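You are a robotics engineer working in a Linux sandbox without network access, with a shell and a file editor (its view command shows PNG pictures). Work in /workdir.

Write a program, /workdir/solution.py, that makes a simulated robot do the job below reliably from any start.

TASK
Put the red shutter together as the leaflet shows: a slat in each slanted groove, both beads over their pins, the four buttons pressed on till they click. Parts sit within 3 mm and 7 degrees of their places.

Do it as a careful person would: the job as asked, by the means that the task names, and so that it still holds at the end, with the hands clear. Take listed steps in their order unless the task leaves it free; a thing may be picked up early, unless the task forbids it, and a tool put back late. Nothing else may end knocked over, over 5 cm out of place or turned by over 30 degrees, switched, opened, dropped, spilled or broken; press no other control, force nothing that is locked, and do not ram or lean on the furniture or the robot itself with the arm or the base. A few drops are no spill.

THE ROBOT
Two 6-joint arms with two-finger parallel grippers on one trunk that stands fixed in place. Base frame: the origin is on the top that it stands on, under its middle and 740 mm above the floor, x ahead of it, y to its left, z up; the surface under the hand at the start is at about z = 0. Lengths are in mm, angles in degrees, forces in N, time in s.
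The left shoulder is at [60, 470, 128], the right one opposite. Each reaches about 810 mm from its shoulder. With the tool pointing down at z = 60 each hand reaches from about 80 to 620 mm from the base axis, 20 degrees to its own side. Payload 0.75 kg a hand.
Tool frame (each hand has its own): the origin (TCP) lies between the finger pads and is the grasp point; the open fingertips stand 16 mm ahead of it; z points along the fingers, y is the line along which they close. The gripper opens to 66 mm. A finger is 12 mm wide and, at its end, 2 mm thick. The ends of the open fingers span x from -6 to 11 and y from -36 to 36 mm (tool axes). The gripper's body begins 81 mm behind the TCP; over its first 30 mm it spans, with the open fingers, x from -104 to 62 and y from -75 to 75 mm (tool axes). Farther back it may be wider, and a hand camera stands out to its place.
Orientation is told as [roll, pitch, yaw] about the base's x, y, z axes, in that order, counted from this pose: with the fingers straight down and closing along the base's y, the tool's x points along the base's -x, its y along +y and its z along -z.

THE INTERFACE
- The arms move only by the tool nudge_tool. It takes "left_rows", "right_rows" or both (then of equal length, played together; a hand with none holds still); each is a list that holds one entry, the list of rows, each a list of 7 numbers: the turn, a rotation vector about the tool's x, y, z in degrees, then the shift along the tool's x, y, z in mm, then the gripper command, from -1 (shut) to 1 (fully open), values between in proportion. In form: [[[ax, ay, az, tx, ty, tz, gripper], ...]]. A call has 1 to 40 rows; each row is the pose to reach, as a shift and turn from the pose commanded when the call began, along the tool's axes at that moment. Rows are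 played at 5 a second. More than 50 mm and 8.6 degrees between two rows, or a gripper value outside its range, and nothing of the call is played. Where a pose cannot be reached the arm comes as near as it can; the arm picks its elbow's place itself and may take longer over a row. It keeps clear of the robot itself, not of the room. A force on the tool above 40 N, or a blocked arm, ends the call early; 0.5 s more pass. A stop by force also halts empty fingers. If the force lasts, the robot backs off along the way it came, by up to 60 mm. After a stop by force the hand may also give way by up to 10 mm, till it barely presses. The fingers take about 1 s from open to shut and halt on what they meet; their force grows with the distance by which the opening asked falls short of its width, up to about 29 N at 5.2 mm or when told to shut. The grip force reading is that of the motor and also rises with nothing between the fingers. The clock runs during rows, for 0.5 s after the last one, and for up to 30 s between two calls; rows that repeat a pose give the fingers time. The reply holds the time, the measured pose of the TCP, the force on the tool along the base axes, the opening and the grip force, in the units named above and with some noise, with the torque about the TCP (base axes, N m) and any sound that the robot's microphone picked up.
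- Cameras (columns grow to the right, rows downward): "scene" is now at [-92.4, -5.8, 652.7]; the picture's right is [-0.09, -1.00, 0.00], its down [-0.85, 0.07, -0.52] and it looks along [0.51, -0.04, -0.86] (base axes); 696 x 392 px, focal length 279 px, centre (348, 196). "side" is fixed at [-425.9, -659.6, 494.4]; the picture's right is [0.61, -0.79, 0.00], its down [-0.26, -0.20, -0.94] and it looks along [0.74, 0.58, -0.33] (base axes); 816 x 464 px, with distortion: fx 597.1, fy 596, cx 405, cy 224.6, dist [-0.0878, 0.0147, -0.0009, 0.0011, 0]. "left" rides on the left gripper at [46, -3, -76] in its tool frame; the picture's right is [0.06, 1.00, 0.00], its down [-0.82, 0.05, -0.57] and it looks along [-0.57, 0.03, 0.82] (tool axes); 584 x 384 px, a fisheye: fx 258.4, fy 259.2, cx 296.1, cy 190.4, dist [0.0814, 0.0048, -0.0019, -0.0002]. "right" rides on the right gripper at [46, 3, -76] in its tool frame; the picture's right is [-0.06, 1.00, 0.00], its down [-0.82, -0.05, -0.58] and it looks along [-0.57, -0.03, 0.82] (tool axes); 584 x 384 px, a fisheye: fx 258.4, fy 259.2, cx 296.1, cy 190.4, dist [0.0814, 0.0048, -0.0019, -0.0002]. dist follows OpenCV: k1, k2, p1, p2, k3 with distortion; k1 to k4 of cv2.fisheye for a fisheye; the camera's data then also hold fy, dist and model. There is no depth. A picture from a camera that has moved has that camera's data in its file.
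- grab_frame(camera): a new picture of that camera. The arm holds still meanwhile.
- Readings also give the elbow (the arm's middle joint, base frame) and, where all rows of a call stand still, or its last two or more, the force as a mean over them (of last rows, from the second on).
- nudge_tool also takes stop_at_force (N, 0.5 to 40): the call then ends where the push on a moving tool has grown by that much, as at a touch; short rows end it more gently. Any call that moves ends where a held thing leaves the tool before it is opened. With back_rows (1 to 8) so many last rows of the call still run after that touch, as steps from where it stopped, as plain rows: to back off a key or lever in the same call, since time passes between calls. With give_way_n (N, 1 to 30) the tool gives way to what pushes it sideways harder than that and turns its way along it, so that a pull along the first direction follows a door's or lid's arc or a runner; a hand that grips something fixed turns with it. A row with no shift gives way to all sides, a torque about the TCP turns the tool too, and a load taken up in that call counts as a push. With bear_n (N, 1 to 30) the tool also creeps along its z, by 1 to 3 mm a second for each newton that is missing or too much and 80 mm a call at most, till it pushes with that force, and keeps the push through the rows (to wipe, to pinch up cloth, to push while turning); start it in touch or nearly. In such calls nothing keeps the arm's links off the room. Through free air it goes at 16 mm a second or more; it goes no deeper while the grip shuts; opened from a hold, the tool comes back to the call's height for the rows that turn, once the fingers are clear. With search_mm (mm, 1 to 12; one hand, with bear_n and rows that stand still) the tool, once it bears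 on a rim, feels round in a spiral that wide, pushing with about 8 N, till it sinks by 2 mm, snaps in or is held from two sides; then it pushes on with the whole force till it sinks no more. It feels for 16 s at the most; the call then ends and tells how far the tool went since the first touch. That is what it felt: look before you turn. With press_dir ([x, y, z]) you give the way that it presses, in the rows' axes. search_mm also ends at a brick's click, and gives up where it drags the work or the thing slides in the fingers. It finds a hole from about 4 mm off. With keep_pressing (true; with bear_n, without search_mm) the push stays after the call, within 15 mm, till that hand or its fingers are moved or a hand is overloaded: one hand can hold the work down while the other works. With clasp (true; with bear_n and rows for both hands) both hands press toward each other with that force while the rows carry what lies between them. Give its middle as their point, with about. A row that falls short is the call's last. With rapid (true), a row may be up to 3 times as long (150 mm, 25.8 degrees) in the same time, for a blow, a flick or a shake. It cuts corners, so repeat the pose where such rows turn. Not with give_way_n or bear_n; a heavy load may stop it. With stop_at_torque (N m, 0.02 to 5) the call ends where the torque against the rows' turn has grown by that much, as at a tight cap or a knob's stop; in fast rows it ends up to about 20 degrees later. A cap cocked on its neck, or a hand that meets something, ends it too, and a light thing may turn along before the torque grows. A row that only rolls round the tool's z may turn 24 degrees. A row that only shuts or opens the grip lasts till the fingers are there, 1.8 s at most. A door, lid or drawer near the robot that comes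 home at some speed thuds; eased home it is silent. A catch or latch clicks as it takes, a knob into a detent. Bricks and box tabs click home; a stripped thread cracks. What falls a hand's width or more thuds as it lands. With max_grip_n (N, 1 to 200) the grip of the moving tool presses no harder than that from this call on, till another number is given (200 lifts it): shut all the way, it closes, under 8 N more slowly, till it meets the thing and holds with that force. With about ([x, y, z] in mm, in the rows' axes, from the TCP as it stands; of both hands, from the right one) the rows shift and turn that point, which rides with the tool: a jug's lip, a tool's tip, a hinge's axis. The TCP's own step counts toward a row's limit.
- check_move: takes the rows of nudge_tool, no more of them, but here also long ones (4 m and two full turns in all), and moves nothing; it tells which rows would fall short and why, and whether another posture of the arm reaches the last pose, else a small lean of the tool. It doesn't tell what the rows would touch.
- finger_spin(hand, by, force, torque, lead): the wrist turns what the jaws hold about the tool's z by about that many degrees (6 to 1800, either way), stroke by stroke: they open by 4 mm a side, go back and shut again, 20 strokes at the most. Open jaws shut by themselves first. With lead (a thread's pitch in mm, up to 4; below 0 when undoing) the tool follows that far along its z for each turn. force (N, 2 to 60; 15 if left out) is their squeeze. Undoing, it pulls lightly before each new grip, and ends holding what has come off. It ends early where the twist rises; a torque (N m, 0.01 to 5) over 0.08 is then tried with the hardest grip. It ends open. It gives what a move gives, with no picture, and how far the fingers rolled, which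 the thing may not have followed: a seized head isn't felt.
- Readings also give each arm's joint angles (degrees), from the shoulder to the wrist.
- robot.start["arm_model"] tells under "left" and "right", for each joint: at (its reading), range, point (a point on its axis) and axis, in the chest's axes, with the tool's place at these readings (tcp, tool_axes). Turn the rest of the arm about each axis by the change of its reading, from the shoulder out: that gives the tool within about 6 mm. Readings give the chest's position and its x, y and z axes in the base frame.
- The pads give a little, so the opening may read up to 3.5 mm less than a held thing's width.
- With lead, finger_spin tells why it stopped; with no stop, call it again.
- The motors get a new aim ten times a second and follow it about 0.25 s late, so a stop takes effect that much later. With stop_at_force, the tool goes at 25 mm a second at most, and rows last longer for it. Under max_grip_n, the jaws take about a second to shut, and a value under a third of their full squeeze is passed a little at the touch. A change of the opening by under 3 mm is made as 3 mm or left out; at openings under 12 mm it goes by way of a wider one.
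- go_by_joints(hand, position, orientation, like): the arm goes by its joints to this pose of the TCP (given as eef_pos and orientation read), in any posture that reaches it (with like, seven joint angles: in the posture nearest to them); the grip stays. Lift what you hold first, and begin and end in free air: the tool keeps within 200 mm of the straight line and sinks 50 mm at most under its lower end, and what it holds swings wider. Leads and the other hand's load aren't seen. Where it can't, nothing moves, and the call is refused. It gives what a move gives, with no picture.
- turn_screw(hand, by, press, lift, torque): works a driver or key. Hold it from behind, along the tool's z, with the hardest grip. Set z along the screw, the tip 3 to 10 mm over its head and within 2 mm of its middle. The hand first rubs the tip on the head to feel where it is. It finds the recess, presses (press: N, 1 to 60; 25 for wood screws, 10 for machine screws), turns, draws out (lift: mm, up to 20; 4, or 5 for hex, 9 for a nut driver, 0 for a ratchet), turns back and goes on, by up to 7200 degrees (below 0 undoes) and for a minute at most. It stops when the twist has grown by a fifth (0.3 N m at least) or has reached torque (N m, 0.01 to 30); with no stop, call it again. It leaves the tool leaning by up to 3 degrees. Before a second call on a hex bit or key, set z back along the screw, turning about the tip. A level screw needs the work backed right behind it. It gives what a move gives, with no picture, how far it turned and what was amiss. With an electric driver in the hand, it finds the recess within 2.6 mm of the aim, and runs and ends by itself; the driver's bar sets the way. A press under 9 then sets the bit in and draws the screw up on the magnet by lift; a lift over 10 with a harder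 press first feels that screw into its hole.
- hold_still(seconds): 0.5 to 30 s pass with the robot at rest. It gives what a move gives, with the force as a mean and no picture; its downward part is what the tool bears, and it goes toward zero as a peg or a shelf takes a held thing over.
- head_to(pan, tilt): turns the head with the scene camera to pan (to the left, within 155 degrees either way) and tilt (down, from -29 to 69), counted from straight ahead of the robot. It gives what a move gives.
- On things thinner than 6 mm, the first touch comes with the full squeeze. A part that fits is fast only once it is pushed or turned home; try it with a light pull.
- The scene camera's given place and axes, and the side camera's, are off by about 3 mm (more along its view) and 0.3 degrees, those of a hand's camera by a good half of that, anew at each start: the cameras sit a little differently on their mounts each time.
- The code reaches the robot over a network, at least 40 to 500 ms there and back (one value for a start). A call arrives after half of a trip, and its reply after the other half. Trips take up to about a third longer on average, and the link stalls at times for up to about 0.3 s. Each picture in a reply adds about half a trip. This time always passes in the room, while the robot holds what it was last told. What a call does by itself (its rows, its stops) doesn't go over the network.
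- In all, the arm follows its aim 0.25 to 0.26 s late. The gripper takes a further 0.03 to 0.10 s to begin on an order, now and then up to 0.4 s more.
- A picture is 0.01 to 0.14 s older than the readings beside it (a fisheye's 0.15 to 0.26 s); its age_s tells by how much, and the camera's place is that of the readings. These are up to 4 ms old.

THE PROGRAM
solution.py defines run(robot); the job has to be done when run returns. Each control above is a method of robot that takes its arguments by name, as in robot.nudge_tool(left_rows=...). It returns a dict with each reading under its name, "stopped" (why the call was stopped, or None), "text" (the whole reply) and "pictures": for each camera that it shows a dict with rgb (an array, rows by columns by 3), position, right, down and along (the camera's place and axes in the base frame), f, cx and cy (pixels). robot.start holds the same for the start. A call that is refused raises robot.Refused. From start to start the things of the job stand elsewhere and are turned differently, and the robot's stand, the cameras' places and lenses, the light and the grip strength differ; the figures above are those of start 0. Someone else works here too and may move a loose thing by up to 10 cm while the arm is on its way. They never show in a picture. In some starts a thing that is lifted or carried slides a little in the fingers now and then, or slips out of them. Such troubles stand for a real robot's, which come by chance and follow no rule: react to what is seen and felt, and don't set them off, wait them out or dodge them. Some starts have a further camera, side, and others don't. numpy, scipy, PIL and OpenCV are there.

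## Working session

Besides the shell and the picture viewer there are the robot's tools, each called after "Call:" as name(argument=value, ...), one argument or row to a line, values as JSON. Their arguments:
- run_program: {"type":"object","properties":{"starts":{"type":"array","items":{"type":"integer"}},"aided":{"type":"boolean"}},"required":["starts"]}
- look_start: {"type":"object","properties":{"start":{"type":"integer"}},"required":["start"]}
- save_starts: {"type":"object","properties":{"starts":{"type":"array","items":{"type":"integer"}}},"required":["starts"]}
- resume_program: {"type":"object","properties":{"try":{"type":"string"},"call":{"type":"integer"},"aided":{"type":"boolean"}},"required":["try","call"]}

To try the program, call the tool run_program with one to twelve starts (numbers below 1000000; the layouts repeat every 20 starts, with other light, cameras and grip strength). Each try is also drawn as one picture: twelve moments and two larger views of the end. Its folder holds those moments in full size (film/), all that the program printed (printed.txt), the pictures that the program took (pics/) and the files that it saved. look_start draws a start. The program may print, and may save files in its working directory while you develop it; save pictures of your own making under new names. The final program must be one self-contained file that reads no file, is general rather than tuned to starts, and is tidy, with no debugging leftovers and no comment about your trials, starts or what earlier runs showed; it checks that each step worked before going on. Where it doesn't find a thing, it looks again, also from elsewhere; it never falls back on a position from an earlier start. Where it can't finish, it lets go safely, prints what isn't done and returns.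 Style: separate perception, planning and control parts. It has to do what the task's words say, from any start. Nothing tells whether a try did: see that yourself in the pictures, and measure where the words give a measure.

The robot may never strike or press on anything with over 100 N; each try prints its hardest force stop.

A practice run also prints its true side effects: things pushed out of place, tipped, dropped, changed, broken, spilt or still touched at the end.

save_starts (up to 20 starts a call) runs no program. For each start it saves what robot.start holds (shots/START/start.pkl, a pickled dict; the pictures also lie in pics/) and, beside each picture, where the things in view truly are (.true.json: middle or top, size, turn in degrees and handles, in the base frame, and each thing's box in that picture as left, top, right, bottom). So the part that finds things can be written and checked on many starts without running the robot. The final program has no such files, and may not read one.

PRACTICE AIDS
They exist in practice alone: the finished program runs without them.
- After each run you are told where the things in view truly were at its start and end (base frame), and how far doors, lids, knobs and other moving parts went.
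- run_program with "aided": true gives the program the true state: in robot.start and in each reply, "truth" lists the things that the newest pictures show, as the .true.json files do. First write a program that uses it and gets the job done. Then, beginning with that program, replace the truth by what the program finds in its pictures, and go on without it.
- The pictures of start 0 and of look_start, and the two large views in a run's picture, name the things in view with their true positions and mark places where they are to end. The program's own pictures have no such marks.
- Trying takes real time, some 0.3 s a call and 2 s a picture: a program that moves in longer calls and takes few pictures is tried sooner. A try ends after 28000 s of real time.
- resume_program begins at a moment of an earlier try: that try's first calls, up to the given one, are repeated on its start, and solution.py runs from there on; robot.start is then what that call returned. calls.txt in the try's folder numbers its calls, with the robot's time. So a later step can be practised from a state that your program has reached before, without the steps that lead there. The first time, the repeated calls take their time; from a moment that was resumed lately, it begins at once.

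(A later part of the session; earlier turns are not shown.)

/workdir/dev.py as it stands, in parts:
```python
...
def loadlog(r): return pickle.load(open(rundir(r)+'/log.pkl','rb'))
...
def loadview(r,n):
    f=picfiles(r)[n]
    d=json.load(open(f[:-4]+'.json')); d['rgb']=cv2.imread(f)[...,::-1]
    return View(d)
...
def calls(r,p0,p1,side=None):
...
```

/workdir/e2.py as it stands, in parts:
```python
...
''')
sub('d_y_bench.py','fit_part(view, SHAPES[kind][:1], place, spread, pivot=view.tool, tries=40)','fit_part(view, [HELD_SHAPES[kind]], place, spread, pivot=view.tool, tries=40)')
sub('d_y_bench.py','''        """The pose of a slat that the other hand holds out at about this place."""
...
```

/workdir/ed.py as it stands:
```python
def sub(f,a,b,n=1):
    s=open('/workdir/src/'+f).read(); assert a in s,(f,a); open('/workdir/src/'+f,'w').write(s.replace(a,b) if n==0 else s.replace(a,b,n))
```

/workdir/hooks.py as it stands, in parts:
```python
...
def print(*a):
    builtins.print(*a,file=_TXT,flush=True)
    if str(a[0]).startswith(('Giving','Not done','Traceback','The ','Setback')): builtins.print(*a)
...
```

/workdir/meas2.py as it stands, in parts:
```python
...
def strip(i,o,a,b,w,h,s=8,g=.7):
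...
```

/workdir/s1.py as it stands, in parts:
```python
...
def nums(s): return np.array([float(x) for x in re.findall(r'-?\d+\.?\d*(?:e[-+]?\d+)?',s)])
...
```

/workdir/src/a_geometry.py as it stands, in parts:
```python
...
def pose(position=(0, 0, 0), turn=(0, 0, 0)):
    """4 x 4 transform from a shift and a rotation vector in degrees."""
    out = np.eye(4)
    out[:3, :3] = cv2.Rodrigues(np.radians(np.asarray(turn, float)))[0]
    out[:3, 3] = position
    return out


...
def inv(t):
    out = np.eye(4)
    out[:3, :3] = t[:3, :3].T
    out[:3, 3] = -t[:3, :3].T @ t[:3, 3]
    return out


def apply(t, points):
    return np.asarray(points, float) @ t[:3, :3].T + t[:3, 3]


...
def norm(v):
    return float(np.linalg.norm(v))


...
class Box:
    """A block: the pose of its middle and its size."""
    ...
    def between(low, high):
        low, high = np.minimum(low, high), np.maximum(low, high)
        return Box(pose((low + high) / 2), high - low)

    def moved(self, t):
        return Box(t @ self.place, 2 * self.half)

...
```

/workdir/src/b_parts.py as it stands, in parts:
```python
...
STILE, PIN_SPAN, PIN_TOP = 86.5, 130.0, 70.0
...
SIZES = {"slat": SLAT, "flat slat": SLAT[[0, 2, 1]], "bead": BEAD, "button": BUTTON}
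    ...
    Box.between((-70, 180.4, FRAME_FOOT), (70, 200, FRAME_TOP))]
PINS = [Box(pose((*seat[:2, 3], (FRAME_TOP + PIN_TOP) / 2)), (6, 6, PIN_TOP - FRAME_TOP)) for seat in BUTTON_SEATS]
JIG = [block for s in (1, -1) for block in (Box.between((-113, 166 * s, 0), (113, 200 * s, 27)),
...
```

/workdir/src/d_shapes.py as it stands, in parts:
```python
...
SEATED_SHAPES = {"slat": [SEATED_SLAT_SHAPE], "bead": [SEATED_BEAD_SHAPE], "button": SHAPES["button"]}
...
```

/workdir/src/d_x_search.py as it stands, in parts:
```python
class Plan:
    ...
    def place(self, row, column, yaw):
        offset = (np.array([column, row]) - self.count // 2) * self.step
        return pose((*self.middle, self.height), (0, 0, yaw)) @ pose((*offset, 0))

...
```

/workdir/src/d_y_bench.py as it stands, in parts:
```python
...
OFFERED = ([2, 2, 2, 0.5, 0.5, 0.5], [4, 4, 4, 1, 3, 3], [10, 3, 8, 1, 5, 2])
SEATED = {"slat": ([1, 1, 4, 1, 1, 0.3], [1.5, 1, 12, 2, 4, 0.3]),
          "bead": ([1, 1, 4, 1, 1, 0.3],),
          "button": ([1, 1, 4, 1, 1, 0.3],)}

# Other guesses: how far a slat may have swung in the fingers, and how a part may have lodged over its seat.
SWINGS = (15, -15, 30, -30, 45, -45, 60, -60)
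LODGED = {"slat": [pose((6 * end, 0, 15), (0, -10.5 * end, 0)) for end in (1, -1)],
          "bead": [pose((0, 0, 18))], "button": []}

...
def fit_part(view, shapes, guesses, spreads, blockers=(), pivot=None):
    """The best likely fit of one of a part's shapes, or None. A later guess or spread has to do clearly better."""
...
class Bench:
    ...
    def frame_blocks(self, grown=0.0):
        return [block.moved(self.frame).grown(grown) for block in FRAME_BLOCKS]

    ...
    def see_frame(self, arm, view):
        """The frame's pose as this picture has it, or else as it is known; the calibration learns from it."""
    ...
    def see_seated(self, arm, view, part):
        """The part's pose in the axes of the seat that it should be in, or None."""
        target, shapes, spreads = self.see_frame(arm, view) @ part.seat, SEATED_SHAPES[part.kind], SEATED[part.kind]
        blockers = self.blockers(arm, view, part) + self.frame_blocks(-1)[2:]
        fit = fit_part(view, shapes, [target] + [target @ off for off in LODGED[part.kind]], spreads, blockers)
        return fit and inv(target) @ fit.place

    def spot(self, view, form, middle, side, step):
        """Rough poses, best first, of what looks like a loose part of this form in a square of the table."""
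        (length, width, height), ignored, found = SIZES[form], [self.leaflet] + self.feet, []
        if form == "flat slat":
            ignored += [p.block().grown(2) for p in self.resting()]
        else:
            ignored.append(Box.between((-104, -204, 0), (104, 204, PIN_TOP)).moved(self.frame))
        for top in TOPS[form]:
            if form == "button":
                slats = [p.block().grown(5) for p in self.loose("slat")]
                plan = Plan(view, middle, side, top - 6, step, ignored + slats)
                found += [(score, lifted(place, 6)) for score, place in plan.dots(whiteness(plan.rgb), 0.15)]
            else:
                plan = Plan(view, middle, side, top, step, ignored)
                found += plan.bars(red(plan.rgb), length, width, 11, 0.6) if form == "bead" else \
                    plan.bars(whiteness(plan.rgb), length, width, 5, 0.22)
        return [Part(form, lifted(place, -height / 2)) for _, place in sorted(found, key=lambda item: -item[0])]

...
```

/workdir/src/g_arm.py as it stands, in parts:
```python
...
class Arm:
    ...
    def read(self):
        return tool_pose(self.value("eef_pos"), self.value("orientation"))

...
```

View /workdir/v/a.png

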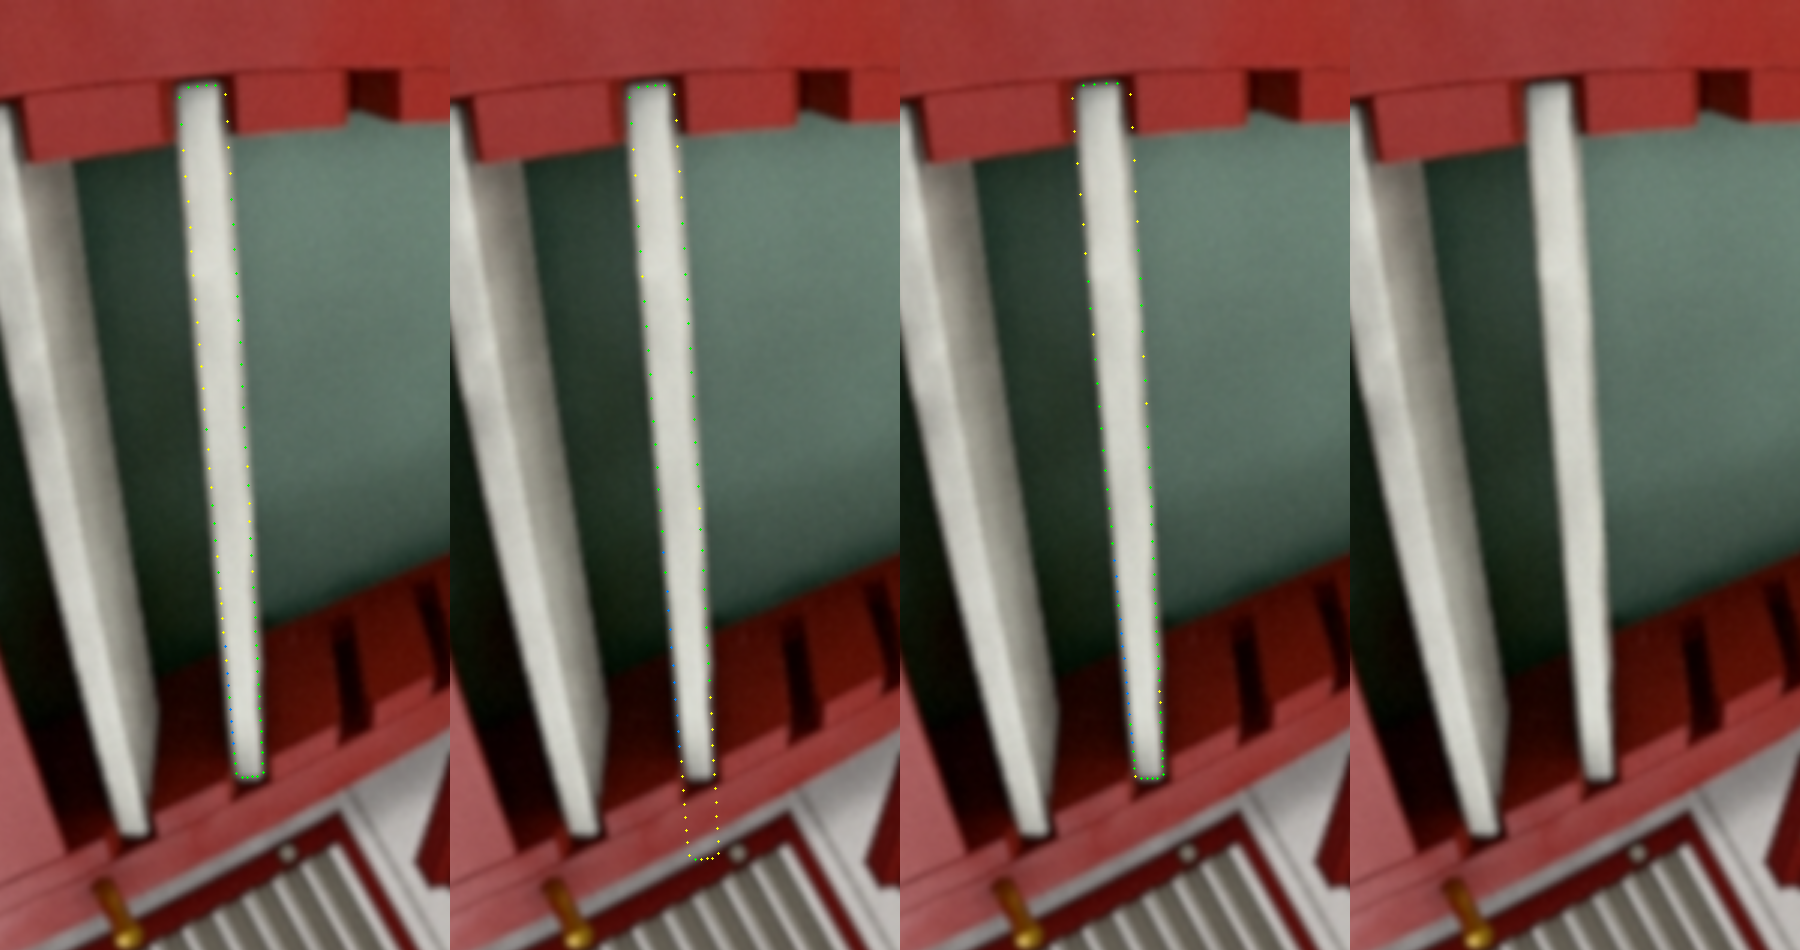

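```bash
cd /workdir; python3 - <<'E'
from ed import sub
sub('d_y_bench.py','''SEATED = {"slat": ([1, 1, 4, 1, 1, 0.3], [1.5, 1, 12, 2, 4, 0.3]),
          "bead": ([1, 1, 4, 1, 1, 0.3],),
          "button": ([1, 1, 4, 1, 1, 0.3],)}
''','''SEATED, STUCK = ([1, 1, 4, 1, 1, 0.3],), ([1.5, 1, 6, 2, 3, 0.3],)
''')
sub('d_y_bench.py','''LODGED = {"slat": [pose((6 * end, 0, 15), (0, -10.5 * end, 0)) for end in (1, -1)],
''','''LODGED = {"slat": [pose((0, 0, 12))] + [pose((6 * end, 0, 15), (0, -10.5 * end, 0)) for end in (1, -1)],
''')
sub('d_y_bench.py','''        target, shapes, spreads = self.see_frame(arm, view) @ part.seat, SEATED_SHAPES[part.kind], SEATED[part.kind]
        blockers = self.blockers(arm, view, part) + self.frame_blocks(-1)[2:]
        fit = fit_part(view, shapes, [target] + [target @ off for off in LODGED[part.kind]], spreads, blockers)
''','''        target, shapes = self.see_frame(arm, view) @ part.seat, SEATED_SHAPES[part.kind]
        blockers = self.blockers(arm, view, part) + self.frame_blocks(-1)[2:]
        fit = fit_part(view, shapes, [target], SEATED, blockers) \\
            or fit_part(view, shapes, [target @ off for off in LODGED[part.kind]], STUCK, blockers)
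''')
sub('d_y_bench.py','ignored.append(Box.between((-104, -204, 0), (104, 204, PIN_TOP)).moved(self.frame))','ignored.append(FRAME_AREA.moved(self.frame))')
sub('b_parts.py','PINS = [','FRAME_AREA = Box.between((-104, -204, 0), (104, 204, PIN_TOP))\nPINS = [')
E
cat > t67.py <<'E'
# seated verdicts on all logged pictures
import os; os.environ['OMP_NUM_THREADS']=os.environ['OPENBLAS_NUM_THREADS']='1'
from dev import *
from multiprocessing import Pool
def job(r):
    L=loadlog(r); out=[]; done=set()
    for l in L:
        if l[0]!='fit' or l[3] not in('SEATED_SLAT_SHAPE','SEATED_BEAD_SHAPE') or l[1] in done: continue
        done.add(l[1]); kind='slat' if 'SLAT' in l[3] else 'bead'; v=loadview(r,l[1]); v.place=l[12]; bl=[Box(v.place@a,b) for a,b in l[8]]; T=l[-1]
        f=fit_part(v,SEATED_SHAPES[kind],[T],SEATED,bl); ph=1
        if not f: f=fit_part(v,SEATED_SHAPES[kind],[T@o for o in LODGED[kind]],STUCK,bl); ph=2
        d=f and inv(T)@f.place
        out.append((kind,r,l[1],ph,f and round(max(apply(d,X*e*SIZES[kind]/2)[2] for e in(1,-1)),1),f and round(f.share,2),f and round(f.fair,2)))
    return out
R=sum(Pool(2).map(job,[os.path.basename(d) for p in sys.argv[1:] for d in sorted(glob.glob('runs/%s*'%p))],1),[])
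for kind,lim in(('slat',2.5),('bead',6)):
    S=[r for r in R if r[0]==kind]; G=[r for r in S if r[4] is not None]
    print(kind,len(S),'height pct',np.percentile([r[4] for r in G],[0,1,50,99]),'fair pct',np.percentile([r[6] for r in G],[0,1,5,50]))
    for r in S:
        if r[3]==2 or abs(r[4])>lim or r[6]<.76: print('  ',r)
E
time python3 t67.py 030 034 039 044 045; grep -B8 -A6 "out of reach" runs/045_start81/log.txt | cut -c1-180;  grep -B12 -A12 "force" runs/045_start82/log.txt | cut -c1-200
```

```text
slat 376 height pct [-8.1  -2.03 -0.6   4.49] fair pct [0.77 0.81 0.84 0.95]
   ('slat', '030_start40', 77, 1, np.float64(-6.4), np.float64(0.96), np.float64(0.96))
   ('slat', '034_start59', 69, 1, np.float64(9.1), np.float64(0.93), np.float64(0.93))
   ('slat', '039_start66', 39, 2, np.float64(32.6), np.float64(0.75), np.float64(0.87))
   ('slat', '039_start66', 40, 2, np.float64(37.9), np.float64(0.73), np.float64(0.77))
   ('slat', '039_start66', 41, 2, None, None, None)
   ('slat', '039_start66', 42, 2, None, None, None)
   ('slat', '039_start66', 43, 2, None, None, None)
   ('slat', '044_start66', 0, 2, np.float64(33.6), np.float64(0.78), np.float64(0.91))
   ('slat', '045_start86', 41, 1, np.float64(-8.1), np.float64(0.92), np.float64(0.97))
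   ('slat', '045_start87', 23, 1, np.float64(2.7), np.float64(0.96), np.float64(0.96))
bead 33 height pct [ 0.4   0.53  1.5  16.16] fair pct [0.77 0.78 0.8  0.82]
   ('bead', '045_start76', 87, 1, np.float64(6.5), np.float64(0.77), np.float64(0.77))
   ('bead', '045_start77', 88, 1, np.float64(9.5), np.float64(0.84), np.float64(0.84))
   ('bead', '045_start81', 87, 1, np.float64(19.3), np.float64(0.81), np.float64(0.81))
   p82 seated 1.4 211/0.82 171/0.84 164/0.82 
c323 p82 TAKE bead [205. -98.  16.] -> [-86.   0.  56.] left 0 t=776
   p84 held d [ 0.2 -0.9 -0.4 -0.   0.3  0.6] 201/0.89 202/0.89 204/0.91 179/0.74 181/0.79 179/0.72 
   above [-0.2 -0.3 24.8 -0.   0.1  0.1] left
   p85 stage [-0.2 -0.1 11.7 -0.1  0.1 -0.1] F [2.1, -1.9, 2.6] d [ 0.1  0.1 -0.1 -0.   0.1 -0.1] 212/0.93 211/0.93 188/0.81 183/0.74 186/0.79 184/0.73 
   p86 stage [ 1.1  0.8  1.7  0.1  0.8 -0.1] F [0.9, -1.2, 4.8] d [-1.4  0.4 -0.  -0.   0.6 -0. ] 182/0.75 175/0.71 169/0.69 164/0.65 164/0.65 162/0.49 
   last [ 1.1  0.8  1.7  0.1  0.8 -0.1] F [0.9, -1.2, 4.8]
   p87 seated 19.3 120/0.81 160/0.79 [ 2.5  0.1 10.7 -0.5 -2.8  0.2]
Setback: a pose is out of reach.
   p88 seated 0.4 130/0.81 134/0.75 [-2.   0.9 -7.4  2.7  2.6  0.1]
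c345 p88 TAKE button [  73. -301.    8.] -> [  86. -130.   68.] right 0 t=830
   stand d 0.2 calls 2 F [-0.9, -0.7, 13.5]
   p90 held d [ 0.1 -0.2 -0.  -0.  -0.  -0. ] 32/0.84 
   above [ 1.  -1.  14.  -0.  -0.3  0.1] right
   coax [0.2 0.4 2.1] -> [0.2 0.4 2. ] [6.2, 4.1, 2.0]
c339 p85 TAKE button [  25. -166.    8.] -> [  86. -130.   68.] right 0 t=833
   stand d 0.6 calls 2 F [-0.6, 0.2, 14.1]
   p87 held d [-0.2  0.   0.  -0.   0.1 -0. ] 26/0.80 
   above [-0.2  1.  13.6  0.   0.   0. ] right
   coax [0.4 0.4 1.5] -> [0.4 0.4 1.5] [-4.3, -2.5, -2.3]
   p88 stage [ 0.3  0.4  1.5 -0.  -0.2  0.1] F [-4.3, -2.5, -2.3] d [ 0.   0.1  0.  -0.  -0.   0. ] 29/0.85 
   last [ 0.3  0.4  1.5 -0.  -0.2  0.1] F [-4.3, -2.5, -2.3]
   push 7.0 [431.4, -163.5, 91.8] [4.6, 3.6, 16.4]
   push 12.0 [431.3, -163.5, 91.7] [5.0, 4.0, 20.3]
  [367] nudge_tool  heard: snap
   push 17.0 [430.9, -163.7, 91.0] [6.7, 5.9, 28.0]
c368 p88 TAKE button [128. 294.   8.] -> [ 86. 130.  68.] left 0 t=901
  [377] nudge_tool stopped in row 3 (left hand): the force on the tool passed its limit at 40 N (the readings are from after the stop); the commanded pose is now the mea 
Setback: a button is not in the fingers.
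c380 p90 look button [130. 290.   0.] lacking 0
c380 p90 TAKE button [130. 292.   8.] -> [ 86. 130.  68.] left 0 t=933
   stand d -0.1 calls 2 F [0.8, -0.1, 13.3]
   p92 held d [-0.1  0.1  0.  -0.  -0.   0. ] 30/0.88 
   above [ 0.4  0.  14.7  0.  -0.   0.1] left
   coax [-0.7 -1.   2.3] -> [-1.2 -1.1  2.2] [1.3, -0.2, -0.8]
   p93 stage [-1.1 -1.1  2.2 -0.1  0.2  0.1] F [1.3, -0.2, -0.8] d [-0. -0.  0. -0. -0. -0.] 33/0.94 
   last [-1.1 -1.1  2.2 -0.1  0.2  0.1] F [1.3, -0.2, -0.8]
   push 7.0 [427.2, 102.2, 95.9] [-4.1, 2.6, 11.8]
  [408] nudge_tool  heard: snap
   push 12.0 [427.4, 102.5, 95.0] [2.0, -2.8, 18.8]
real	0m31.750s
user	1m0.159s
sys	0m0.604s
```

```bash
cd /workdir; python3 -c "
from dev import *
calls('045_start82',88,91)
L=loadlog('045_start82')
for l in L:
    if l[0]=='call' and 374<=l[1]<=377 and l[2]=='nudge_tool': print(l[1],np.array(l[3]['left_rows'][0]).round(1), l[4]['left_joint angles'])
" | tail -75 | cut -c1-260; grep -c "passed its limit" runs/0{30,34,39,45}_*/log.txt | grep -v ":0"
```

```text
359 pic [88] {'camera': 'right'}
360 nudge_tool right 2 887.3 [430.9, -163.8, 78.6] [-2.0, 2.1, 37.0] F [-4.6, -3.8, -1.8] w 27.6 0.1 
361 nudge_tool right 9 889.9 [431.6, -162.8, 125.2] [-2.0, 1.9, 36.8] F [0.3, 0.5, -4.6] w 27.6 0.1 
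362 nudge_tool right 2 891.4 [431.7, -162.9, 126.0] [-2.1, 1.9, 36.8] F [3.2, 2.3, -4.6] w 0.0 20.9 
363 nudge_tool right 7 893.5 [431.6, -163.2, 95.8] [-2.1, 2.2, 36.9] F [0.8, 0.4, 3.3] w 0.0 21.1 
364 nudge_tool right 6 895.4 [431.5, -163.3, 91.9] [-2.0, 2.0, 37.0] F [6.7, 6.3, 5.0] w 0.0 21.0 
365 nudge_tool right 2 896.5 [431.4, -163.5, 91.8] [-2.0, 1.9, 36.9] F [4.6, 3.6, 16.4] w 0.0 21.6 
366 nudge_tool right 2 897.6 [431.3, -163.5, 91.7] [-2.0, 1.8, 36.9] F [5.0, 4.0, 20.3] w 0.0 21.4 
367 nudge_tool right 2 898.7 [430.9, -163.7, 91.0] [-2.0, 1.7, 36.9] F [6.7, 5.9, 28.0] w 0.0 21.5 
368 nudge_tool right 8 901.0 [431.3, -163.4, 132.3] [-2.0, 1.7, 36.7] F [1.4, 0.9, -4.8] w 0.0 21.0 
369 nudge_tool right 14 912.1 [261.3, -473.9, 228.2] [-1.9, 2.1, -3.6] F [5.0, 0.3, 2.8] w 0.0 21.8 
370 nudge_tool left 14 915.7 [118.3, 293.6, 70.6] [-4.7, 1.8, -56.5] F [-0.3, -0.6, 3.8] w 29.8 0.0 
371 pic [89] {'camera': 'left'}
372 nudge_tool left 7 919.4 [119.9, 292.0, 46.9] [-4.2, 1.7, -56.4] F [0.8, -0.4, 3.6] w 29.8 0.0 
373 nudge_tool left 9 921.9 [120.4, 292.3, 26.9] [-3.6, 1.6, -56.2] F [0.6, 0.4, 4.8] w 29.8 0.1 
374 nudge_tool left 5 923.6 [120.0, 292.4, 26.6] [-3.8, 1.5, -56.4] F [-0.7, -1.4, 3.6] w 29.8 0.0 
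375 nudge_tool left 5 925.3 [119.8, 292.8, 28.0] [-3.7, 1.6, -56.3] F [1.4, -1.3, -6.3] w 29.8 0.1 
376 nudge_tool left 2 926.8 [119.9, 292.7, 28.6] [-3.7, 1.6, -56.3] F [0.1, 1.3, -0.1] w 16.1 27.1 
377 nudge_tool left 9 928.0 [121.8, 290.0, 33.6] [-3.7, 0.8, -56.6] F [-1.3, 3.2, 4.4] w 0.0 21.1 stopped in row 3 (left hand): the force on the tool passed its limit at 40 N (the readings are from after the stop); the commanded pose is now the measured one
378 go_by_joints left  929.0 [121.6, 290.1, 33.7] [-3.7, 0.8, -56.6] F [-1.2, 1.2, -2.0] w 0.0 21.1 
379 nudge_tool left 14 932.7 [86.3, 293.6, 192.2] [-0.5, 5.4, 0.7] F [-0.1, 0.6, -4.4] w 65.4 0.1 
380 pic [90] {'camera': 'left'}
381 nudge_tool left 14 945.5 [118.7, 291.9, 70.0] [-4.3, 1.6, -57.3] F [0.9, -2.1, 3.0] w 30.4 0.1 
382 pic [91] {'camera': 'left'}
374 [[ 0.2  0.  -0.2 -0.8 -0.7 -0.3 -0.1]
 [ 0.2  0.  -0.2 -0.5 -0.4  0.5 -0.1]
 [ 0.2  0.  -0.2 -0.3 -0.1  1.1 -0.1]
 [ 0.2  0.  -0.2 -0.1 -0.   1.4 -0.1]
 [ 0.2  0.  -0.2 -0.1 -0.   1.4 -0.1]] [67.1, -16.4, 0.0, 150.0, 5.4, 47.3, 7.0]
375 [[ 0.1 -1.1  0.4 -4.8 -1.6 -6.1 -0.1]
 [ 0.1 -1.1  0.3 -4.6 -1.4 -7.  -0.1]
 [ 0.  -1.   0.2 -4.4 -1.2 -7.7 -0.1]
 [-0.  -1.   0.2 -4.3 -1.1 -8.1 -0.1]
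 [-0.  -1.   0.2 -4.3 -1.1 -8.1 -0.1]] [67.1, -16.7, 0.0, 149.9, 5.4, 47.9, 7.1]
376 [[ 0.  0.  0.  0.  0.  0. -1.]
 [ 0.  0.  0.  0.  0.  0. -1.]] [67.1, -16.8, 0.0, 149.8, 5.3, 48.0, 7.2]
377 [[  0.   -0.    0.1  -0.3  -0.2  -0.   -1. ]
 [  0.1   0.    0.2  -0.2  -0.8  -4.9  -1. ]
 [  0.2   0.    0.4   0.2  -1.8 -14.8  -1. ]
 [  0.4   0.1   0.6   0.7  -2.9 -24.7  -1. ]
 [  0.5   0.1   0.7   1.   -3.9 -34.5  -1. ]
 [  0.6   0.1   0.9   1.4  -4.8 -44.4  -1. ]
 [  0.6   0.1   1.    1.5  -5.2 -48.3  -1. ]
 [  0.7   0.1   1.    1.7  -5.4 -50.3  -1. ]
 [  0.7   0.1   1.    1.7  -5.4 -50.3  -1. ]] [67.1, -17.6, 0.0, 149.2, 5.0, 48.6, 7.1]
runs/030_start43/log.txt:2
runs/030_start45/log.txt:1
runs/030_start46/log.txt:1
runs/045_start82/log.txt:1
```

```bash
cd /workdir; cat > s7.py <<'E'
from dev import *
import re
for d in sorted(sum((glob.glob('runs/%s_*'%p) for p in sys.argv[1:]),[])):
    r=os.path.basename(d); L=[l for l in loadlog(r) if l[0]=='call']; C={l[1]:l for l in L}
    for m in re.finditer(r'c(\d+) p\d+ TAKE ([a-z ]+) \[(.*?)\] -> .*? (left|right) (-?\d+)',open(d+'/log.txt').read()):
        n,kind,pos,s=int(m[1]),m[2],np.array(m[3].split(),float),m[4]; seq=[]
        for k in range(n+1,n+25):
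            l=C.get(k)
            if not l: break
            if l[2]=='grab_frame': seq=[]; continue
            if s+'_rows' in l[3]:
                R=l[4]; seq.append((R[s+'_eef_pos'][2],R[s+'_wrist_force'][2],R[s+'_width']))
                if l[3][s+'_rows'][0][0][6]==-1 and len(seq)>2: break
        if len(seq)>3 and seq[-2][0]>seq[-3][0]-.1 or kind=='button' and 0: print(r,kind,pos,s,m[5],'r=%.0f'%norm(pos[:2]-[60,470*(1 if s=='left' else -1)]),' '.join('%.1f/%.0f'%x[:2] for x in seq[1:]),'w',seq[-1][2],'next w',C[k+1][4][s+'_width'])
E
python3 s7.py 034 039 045
```

```text
034_start52 button [196. 178.   8.] right 28 r=662 25.3/4 23.7/4 22.6/4 27.4/-4 30.3/1 w 0.0 next w 29.9
034_start52 button [ 123. -260.    8.] right 0 r=219 25.3/4 23.7/4 22.6/4 27.4/-4 30.3/1 w 0.0 next w 29.9
045_start82 button [128. 294.   8.] left 0 r=189 26.9/5 26.6/4 28.0/-6 28.6/-0 w 16.1 next w 0.0
045_start85 button [ 120. -368.    8.] right -28 r=118 25.9/4 24.5/9 23.5/13 23.1/18 25.0/-4 25.8/-0 w 16.8 next w 16.8
```

```bash
cd /workdir; cat > s8.py <<'E'
from s1 import *
rows=[]
for f in sorted(sum((glob.glob('runs/%s_*/log.txt'%p) for p in sys.argv[1:]),[])):
    for l in open(f):
        if 'TAKE' in l: kind=l.split('TAKE')[1].split('[')[0].strip()
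        if 'stand d' in l: v=nums(l); rows.append((f[5:16],kind,v[0],v[1],v[4]))
for kind in('slat','button'):
    S=[r for r in rows if r[1]==kind]; F=np.array([r[4] for r in S]); print(kind,len(S),np.histogram(F,[-9,2,4,5,6,7,8,10,15,20,50])[0],'d pct',np.percentile([r[2] for r in S],[0,5,50,95,100]))
    print([r for r in S if r[4]<6 and r[0]!='034_start56'])
E
python3 s8.py 034 039 045
```

```text
slat 299 [15 43 39 24 26 22 64 57  8  1] d pct [-11.5   -4.83  -0.9    0.4    2.8 ]
[('034_start52', 'slat', np.float64(-1.3), np.float64(4.0), np.float64(5.1)), ('034_start52', 'slat', np.float64(0.1), np.float64(5.0), np.float64(3.1)), ('034_start52', 'slat', np.float64(-1.3), np.float64(4.0), np.float64(2.3)), ('034_start53', 'slat', np.float64(-3.5), np.float64(4.0), np.float64(2.9)), ('034_start53', 'slat', np.float64(-2.8), np.float64(4.0), np.float64(2.8)), ('034_start54', 'slat', np.float64(-1.2), np.float64(4.0), np.float64(4.0)), ('034_start54', 'slat', np.float64(-2.3), np.float64(4.0), np.float64(4.3)), ('034_start54', 'slat', np.float64(-1.6), np.float64(4.0), np.float64(2.7)), ('034_start55', 'slat', np.float64(-1.4), np.float64(4.0), np.float64(4.3)), ('034_start55', 'slat', np.float64(-2.2), np.float64(4.0), np.float64(4.0)), ('034_start55', 'slat', np.float64(-5.3), np.float64(5.0), np.float64(3.8)), ('034_start57', 'slat', np.float64(-1.1), np.float64(4.0), np.float64(5.1)), ('034_start57', 'slat', np.float64(-0.7), np.float64(4.0), np.float64(4.7)), ('034_start57', 'slat', np.float64(-2.7), np.float64(5.0), np.float64(3.6)), ('034_start58', 'slat', np.float64(-1.1), np.float64(4.0), np.float64(4.4)), ('034_start58', 'slat', np.float64(-2.1), np.float64(4.0), np.float64(4.4)), ('034_start58', 'slat', np.float64(-0.9), np.float64(4.0), np.float64(2.8)), ('034_start58',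 'slat', np.float64(-0.4), np.float64(4.0), np.float64(3.3)), ('034_start59', 'slat', np.float64(-0.9), np.float64(4.0), np.float64(5.3)), ('034_start59', 'slat', np.float64(-1.2), np.float64(4.0), np.float64(4.7)), ('034_start59', 'slat', np.float64(-1.2), np.float64(4.0), np.float64(2.6)), ('034_start59', 'slat', np.float64(-1.4), np.float64(4.0), np.float64(4.1)), ('034_start60', 'slat', np.float64(0.6), np.float64(4.0), np.float64(2.2)), ('034_start60', 'slat', np.float64(-1.4), np.float64(4.0), np.float64(2.3)), ('034_start60', 'slat', np.float64(-2.9), np.float64(5.0), np.float64(2.7)), ('034_start60', 'slat', np.float64(-0.8), np.float64(4.0), np.float64(4.5)), ('034_start61', 'slat', np.float64(-5.9), np.float64(5.0), np.float64(5.8)), ('034_start61', 'slat', np.float64(-2.0), np.float64(4.0), np.float64(4.5)), ('034_start61', 'slat', np.float64(-11.5), np.float64(6.0), np.float64(5.2)), ('034_start61', 'slat', np.float64(2.8), np.float64(3.0), np.float64(4.8)), ('034_start62', 'slat', np.float64(-2.6), np.float64(4.0), np.float64(5.0)), ('034_start62', 'slat', np.float64(-0.8), np.float64(4.0), np.float64(3.7)), ('034_start62', 'slat', np.float64(-1.9), np.float64(4.0), np.float64(3.9)), ('034_start62', 'slat', np.float64(-1.0), np.float64(4.0), np.float64(4.3)), ('034_start63', 'slat', np.float64(-1.3), np.float64(4.0), np.float64(4.6)), ('039_start66', 'slat', np.float64(-1.1), np.float64(2.0), np.float64(4.8)), ('039_start66', 'slat', np.float64(-0.3), np.float64(2.0), np.float64(1.9)), ('039_start67', 'slat', np.float64(0.4), np.float64(2.0), np.float64(3.6)), ('039_start67', 'slat', np.float64(0.4), np.float64(2.0), np.float64(4.6)), ('039_start67', 'slat', np.float64(0.1), np.float64(2.0), np.float64(5.1)), ('039_start67', 'slat', np.float64(-0.3), np.float64(2.0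), np.float64(4.2)), ('039_start69', 'slat', np.float64(-1.0), np.float64(2.0), np.float64(4.8)), ('039_start69', 'slat', np.float64(-0.0), np.float64(2.0), np.float64(5.5)), ('039_start69', 'slat', np.float64(-0.1), np.float64(2.0), np.float64(3.7)), ('039_start69', 'slat', np.float64(-0.4), np.float64(2.0), np.float64(1.9)), ('039_start69', 'slat', np.float64(0.4), np.float64(2.0), np.float64(4.4)), ('039_start69', 'slat', np.float64(-3.4), np.float64(3.0), np.float64(4.9)), ('039_start70', 'slat', np.float64(0.3), np.float64(2.0), np.float64(4.9)), ('039_start70', 'slat', np.float64(-0.2), np.float64(2.0), np.float64(4.6)), ('039_start70', 'slat', np.float64(-1.0), np.float64(2.0), np.float64(4.0)), ('039_start70', 'slat', np.float64(0.8), np.float64(2.0), np.float64(3.3)), ('039_start71', 'slat', np.float64(-1.2), np.float64(2.0), np.float64(2.0)), ('039_start71', 'slat', np.float64(-1.3), np.float64(2.0), np.float64(2.6)), ('039_start71', 'slat', np.float64(-1.2), np.float64(2.0), np.float64(3.6)), ('039_start71', 'slat', np.float64(-0.6), np.float64(2.0), np.float64(3.5)), ('039_start73', 'slat', np.float64(-0.1), np.float64(2.0), np.float64(5.6)), ('039_start73', 'slat', np.float64(-0.5), np.float64(2.0), np.float64(4.9)), ('039_start73', 'slat', np.float64(0.7), np.float64(2.0), np.float64(3.9)), ('039_start73', 'slat', np.float64(0.1), np.float64(2.0), np.float64(1.9)), ('039_start73', 'slat', np.float64(0.6), np.float64(2.0), np.float64(1.7)), ('045_start76', 'slat', np.float64(-0.9), np.float64(2.0), np.float64(4.4)), ('045_start76', 'slat', np.float64(-1.1), np.float64(2.0), np.float64(3.9)), ('045_start76', 'slat', np.float64(-5.1), np.float64(3.0), np.float64(4.3)), ('045_start76', 'slat', np.float64(0.0), np.float64(2.0), np.float64(2.5)), ('045_start76',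 'slat', np.float64(-0.1), np.float64(2.0), np.float64(2.5)), ('045_start77', 'slat', np.float64(-8.8), np.float64(4.0), np.float64(5.1)), ('045_start77', 'slat', np.float64(0.8), np.float64(2.0), np.float64(2.8)), ('045_start77', 'slat', np.float64(-1.1), np.float64(2.0), np.float64(1.1)), ('045_start78', 'slat', np.float64(0.0), np.float64(2.0), np.float64(5.7)), ('045_start78', 'slat', np.float64(-0.1), np.float64(2.0), np.float64(5.5)), ('045_start79', 'slat', np.float64(-0.4), np.float64(2.0), np.float64(5.5)), ('045_start79', 'slat', np.float64(-0.4), np.float64(2.0), np.float64(5.5)), ('045_start79', 'slat', np.float64(-1.1), np.float64(2.0), np.float64(4.0)), ('045_start79', 'slat', np.float64(-1.3), np.float64(2.0), np.float64(4.0)), ('045_start80', 'slat', np.float64(-0.4), np.float64(2.0), np.float64(5.8)), ('045_start80', 'slat', np.float64(-0.7), np.float64(2.0), np.float64(5.7)), ('045_start80', 'slat', np.float64(-0.7), np.float64(2.0), np.float64(4.7)), ('045_start80', 'slat', np.float64(-0.4), np.float64(2.0), np.float64(3.4)), ('045_start80', 'slat', np.float64(0.0), np.float64(2.0), np.float64(1.1)), ('045_start80', 'slat', np.float64(-0.6), np.float64(2.0), np.float64(2.0)), ('045_start81', 'slat', np.float64(-0.7), np.float64(2.0), np.float64(4.2)), ('045_start81', 'slat', np.float64(-0.2), np.float64(2.0), np.float64(3.1)), ('045_start81', 'slat', np.float64(-1.1), np.float64(2.0), np.float64(4.1)), ('045_start82', 'slat', np.float64(-0.9), np.float64(2.0), np.float64(4.3)), ('045_start82', 'slat', np.float64(0.1), np.float64(2.0), np.float64(5.8)), ('045_start82', 'slat', np.float64(-0.6), np.float64(2.0), np.float64(4.3)), ('045_start82', 'slat', np.float64(-0.7), np.float64(2.0), np.float64(5.0)), ('045_start83', 'slat', np.float64(0.7), np.float64(2.0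), np.float64(5.2)), ('045_start83', 'slat', np.float64(-0.4), np.float64(2.0), np.float64(3.9)), ('045_start83', 'slat', np.float64(-0.6), np.float64(2.0), np.float64(4.1)), ('045_start84', 'slat', np.float64(-0.6), np.float64(2.0), np.float64(4.6)), ('045_start84', 'slat', np.float64(-0.3), np.float64(2.0), np.float64(4.3)), ('045_start84', 'slat', np.float64(-1.2), np.float64(2.0), np.float64(3.3)), ('045_start84', 'slat', np.float64(-0.0), np.float64(2.0), np.float64(4.4)), ('045_start84', 'slat', np.float64(-0.4), np.float64(2.0), np.float64(3.8)), ('045_start86', 'slat', np.float64(-1.1), np.float64(2.0), np.float64(5.2)), ('045_start86', 'slat', np.float64(-1.3), np.float64(2.0), np.float64(3.7)), ('045_start86', 'slat', np.float64(-0.8), np.float64(2.0), np.float64(4.4)), ('045_start86', 'slat', np.float64(-5.9), np.float64(3.0), np.float64(3.8)), ('045_start87', 'slat', np.float64(-1.2), np.float64(2.0), np.float64(3.8)), ('045_start87', 'slat', np.float64(-3.2), np.float64(3.0), np.float64(5.8)), ('045_start87', 'slat', np.float64(-0.2), np.float64(2.0), np.float64(5.3)), ('045_start87', 'slat', np.float64(-0.5), np.float64(2.0), np.float64(2.0)), ('045_start87', 'slat', np.float64(-1.3), np.float64(2.0), np.float64(2.1)), ('045_start87', 'slat', np.float64(-0.6), np.float64(2.0), np.float64(3.1))]
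button 105 [ 2  2  0  0  1  3  5 69 22  1] d pct [-1.6  -1.16 -0.1   0.7   4.6 ]
[('034_start53', 'button', np.float64(0.2), np.float64(3.0), np.float64(2.9)), ('034_start59', 'button', np.float64(0.5), np.float64(3.0), np.float64(2.7)), ('034_start61', 'button', np.float64(0.3), np.float64(3.0), np.float64(0.8)), ('045_start76', 'button', np.float64(-0.6), np.float64(2.0), np.float64(1.8))]
```

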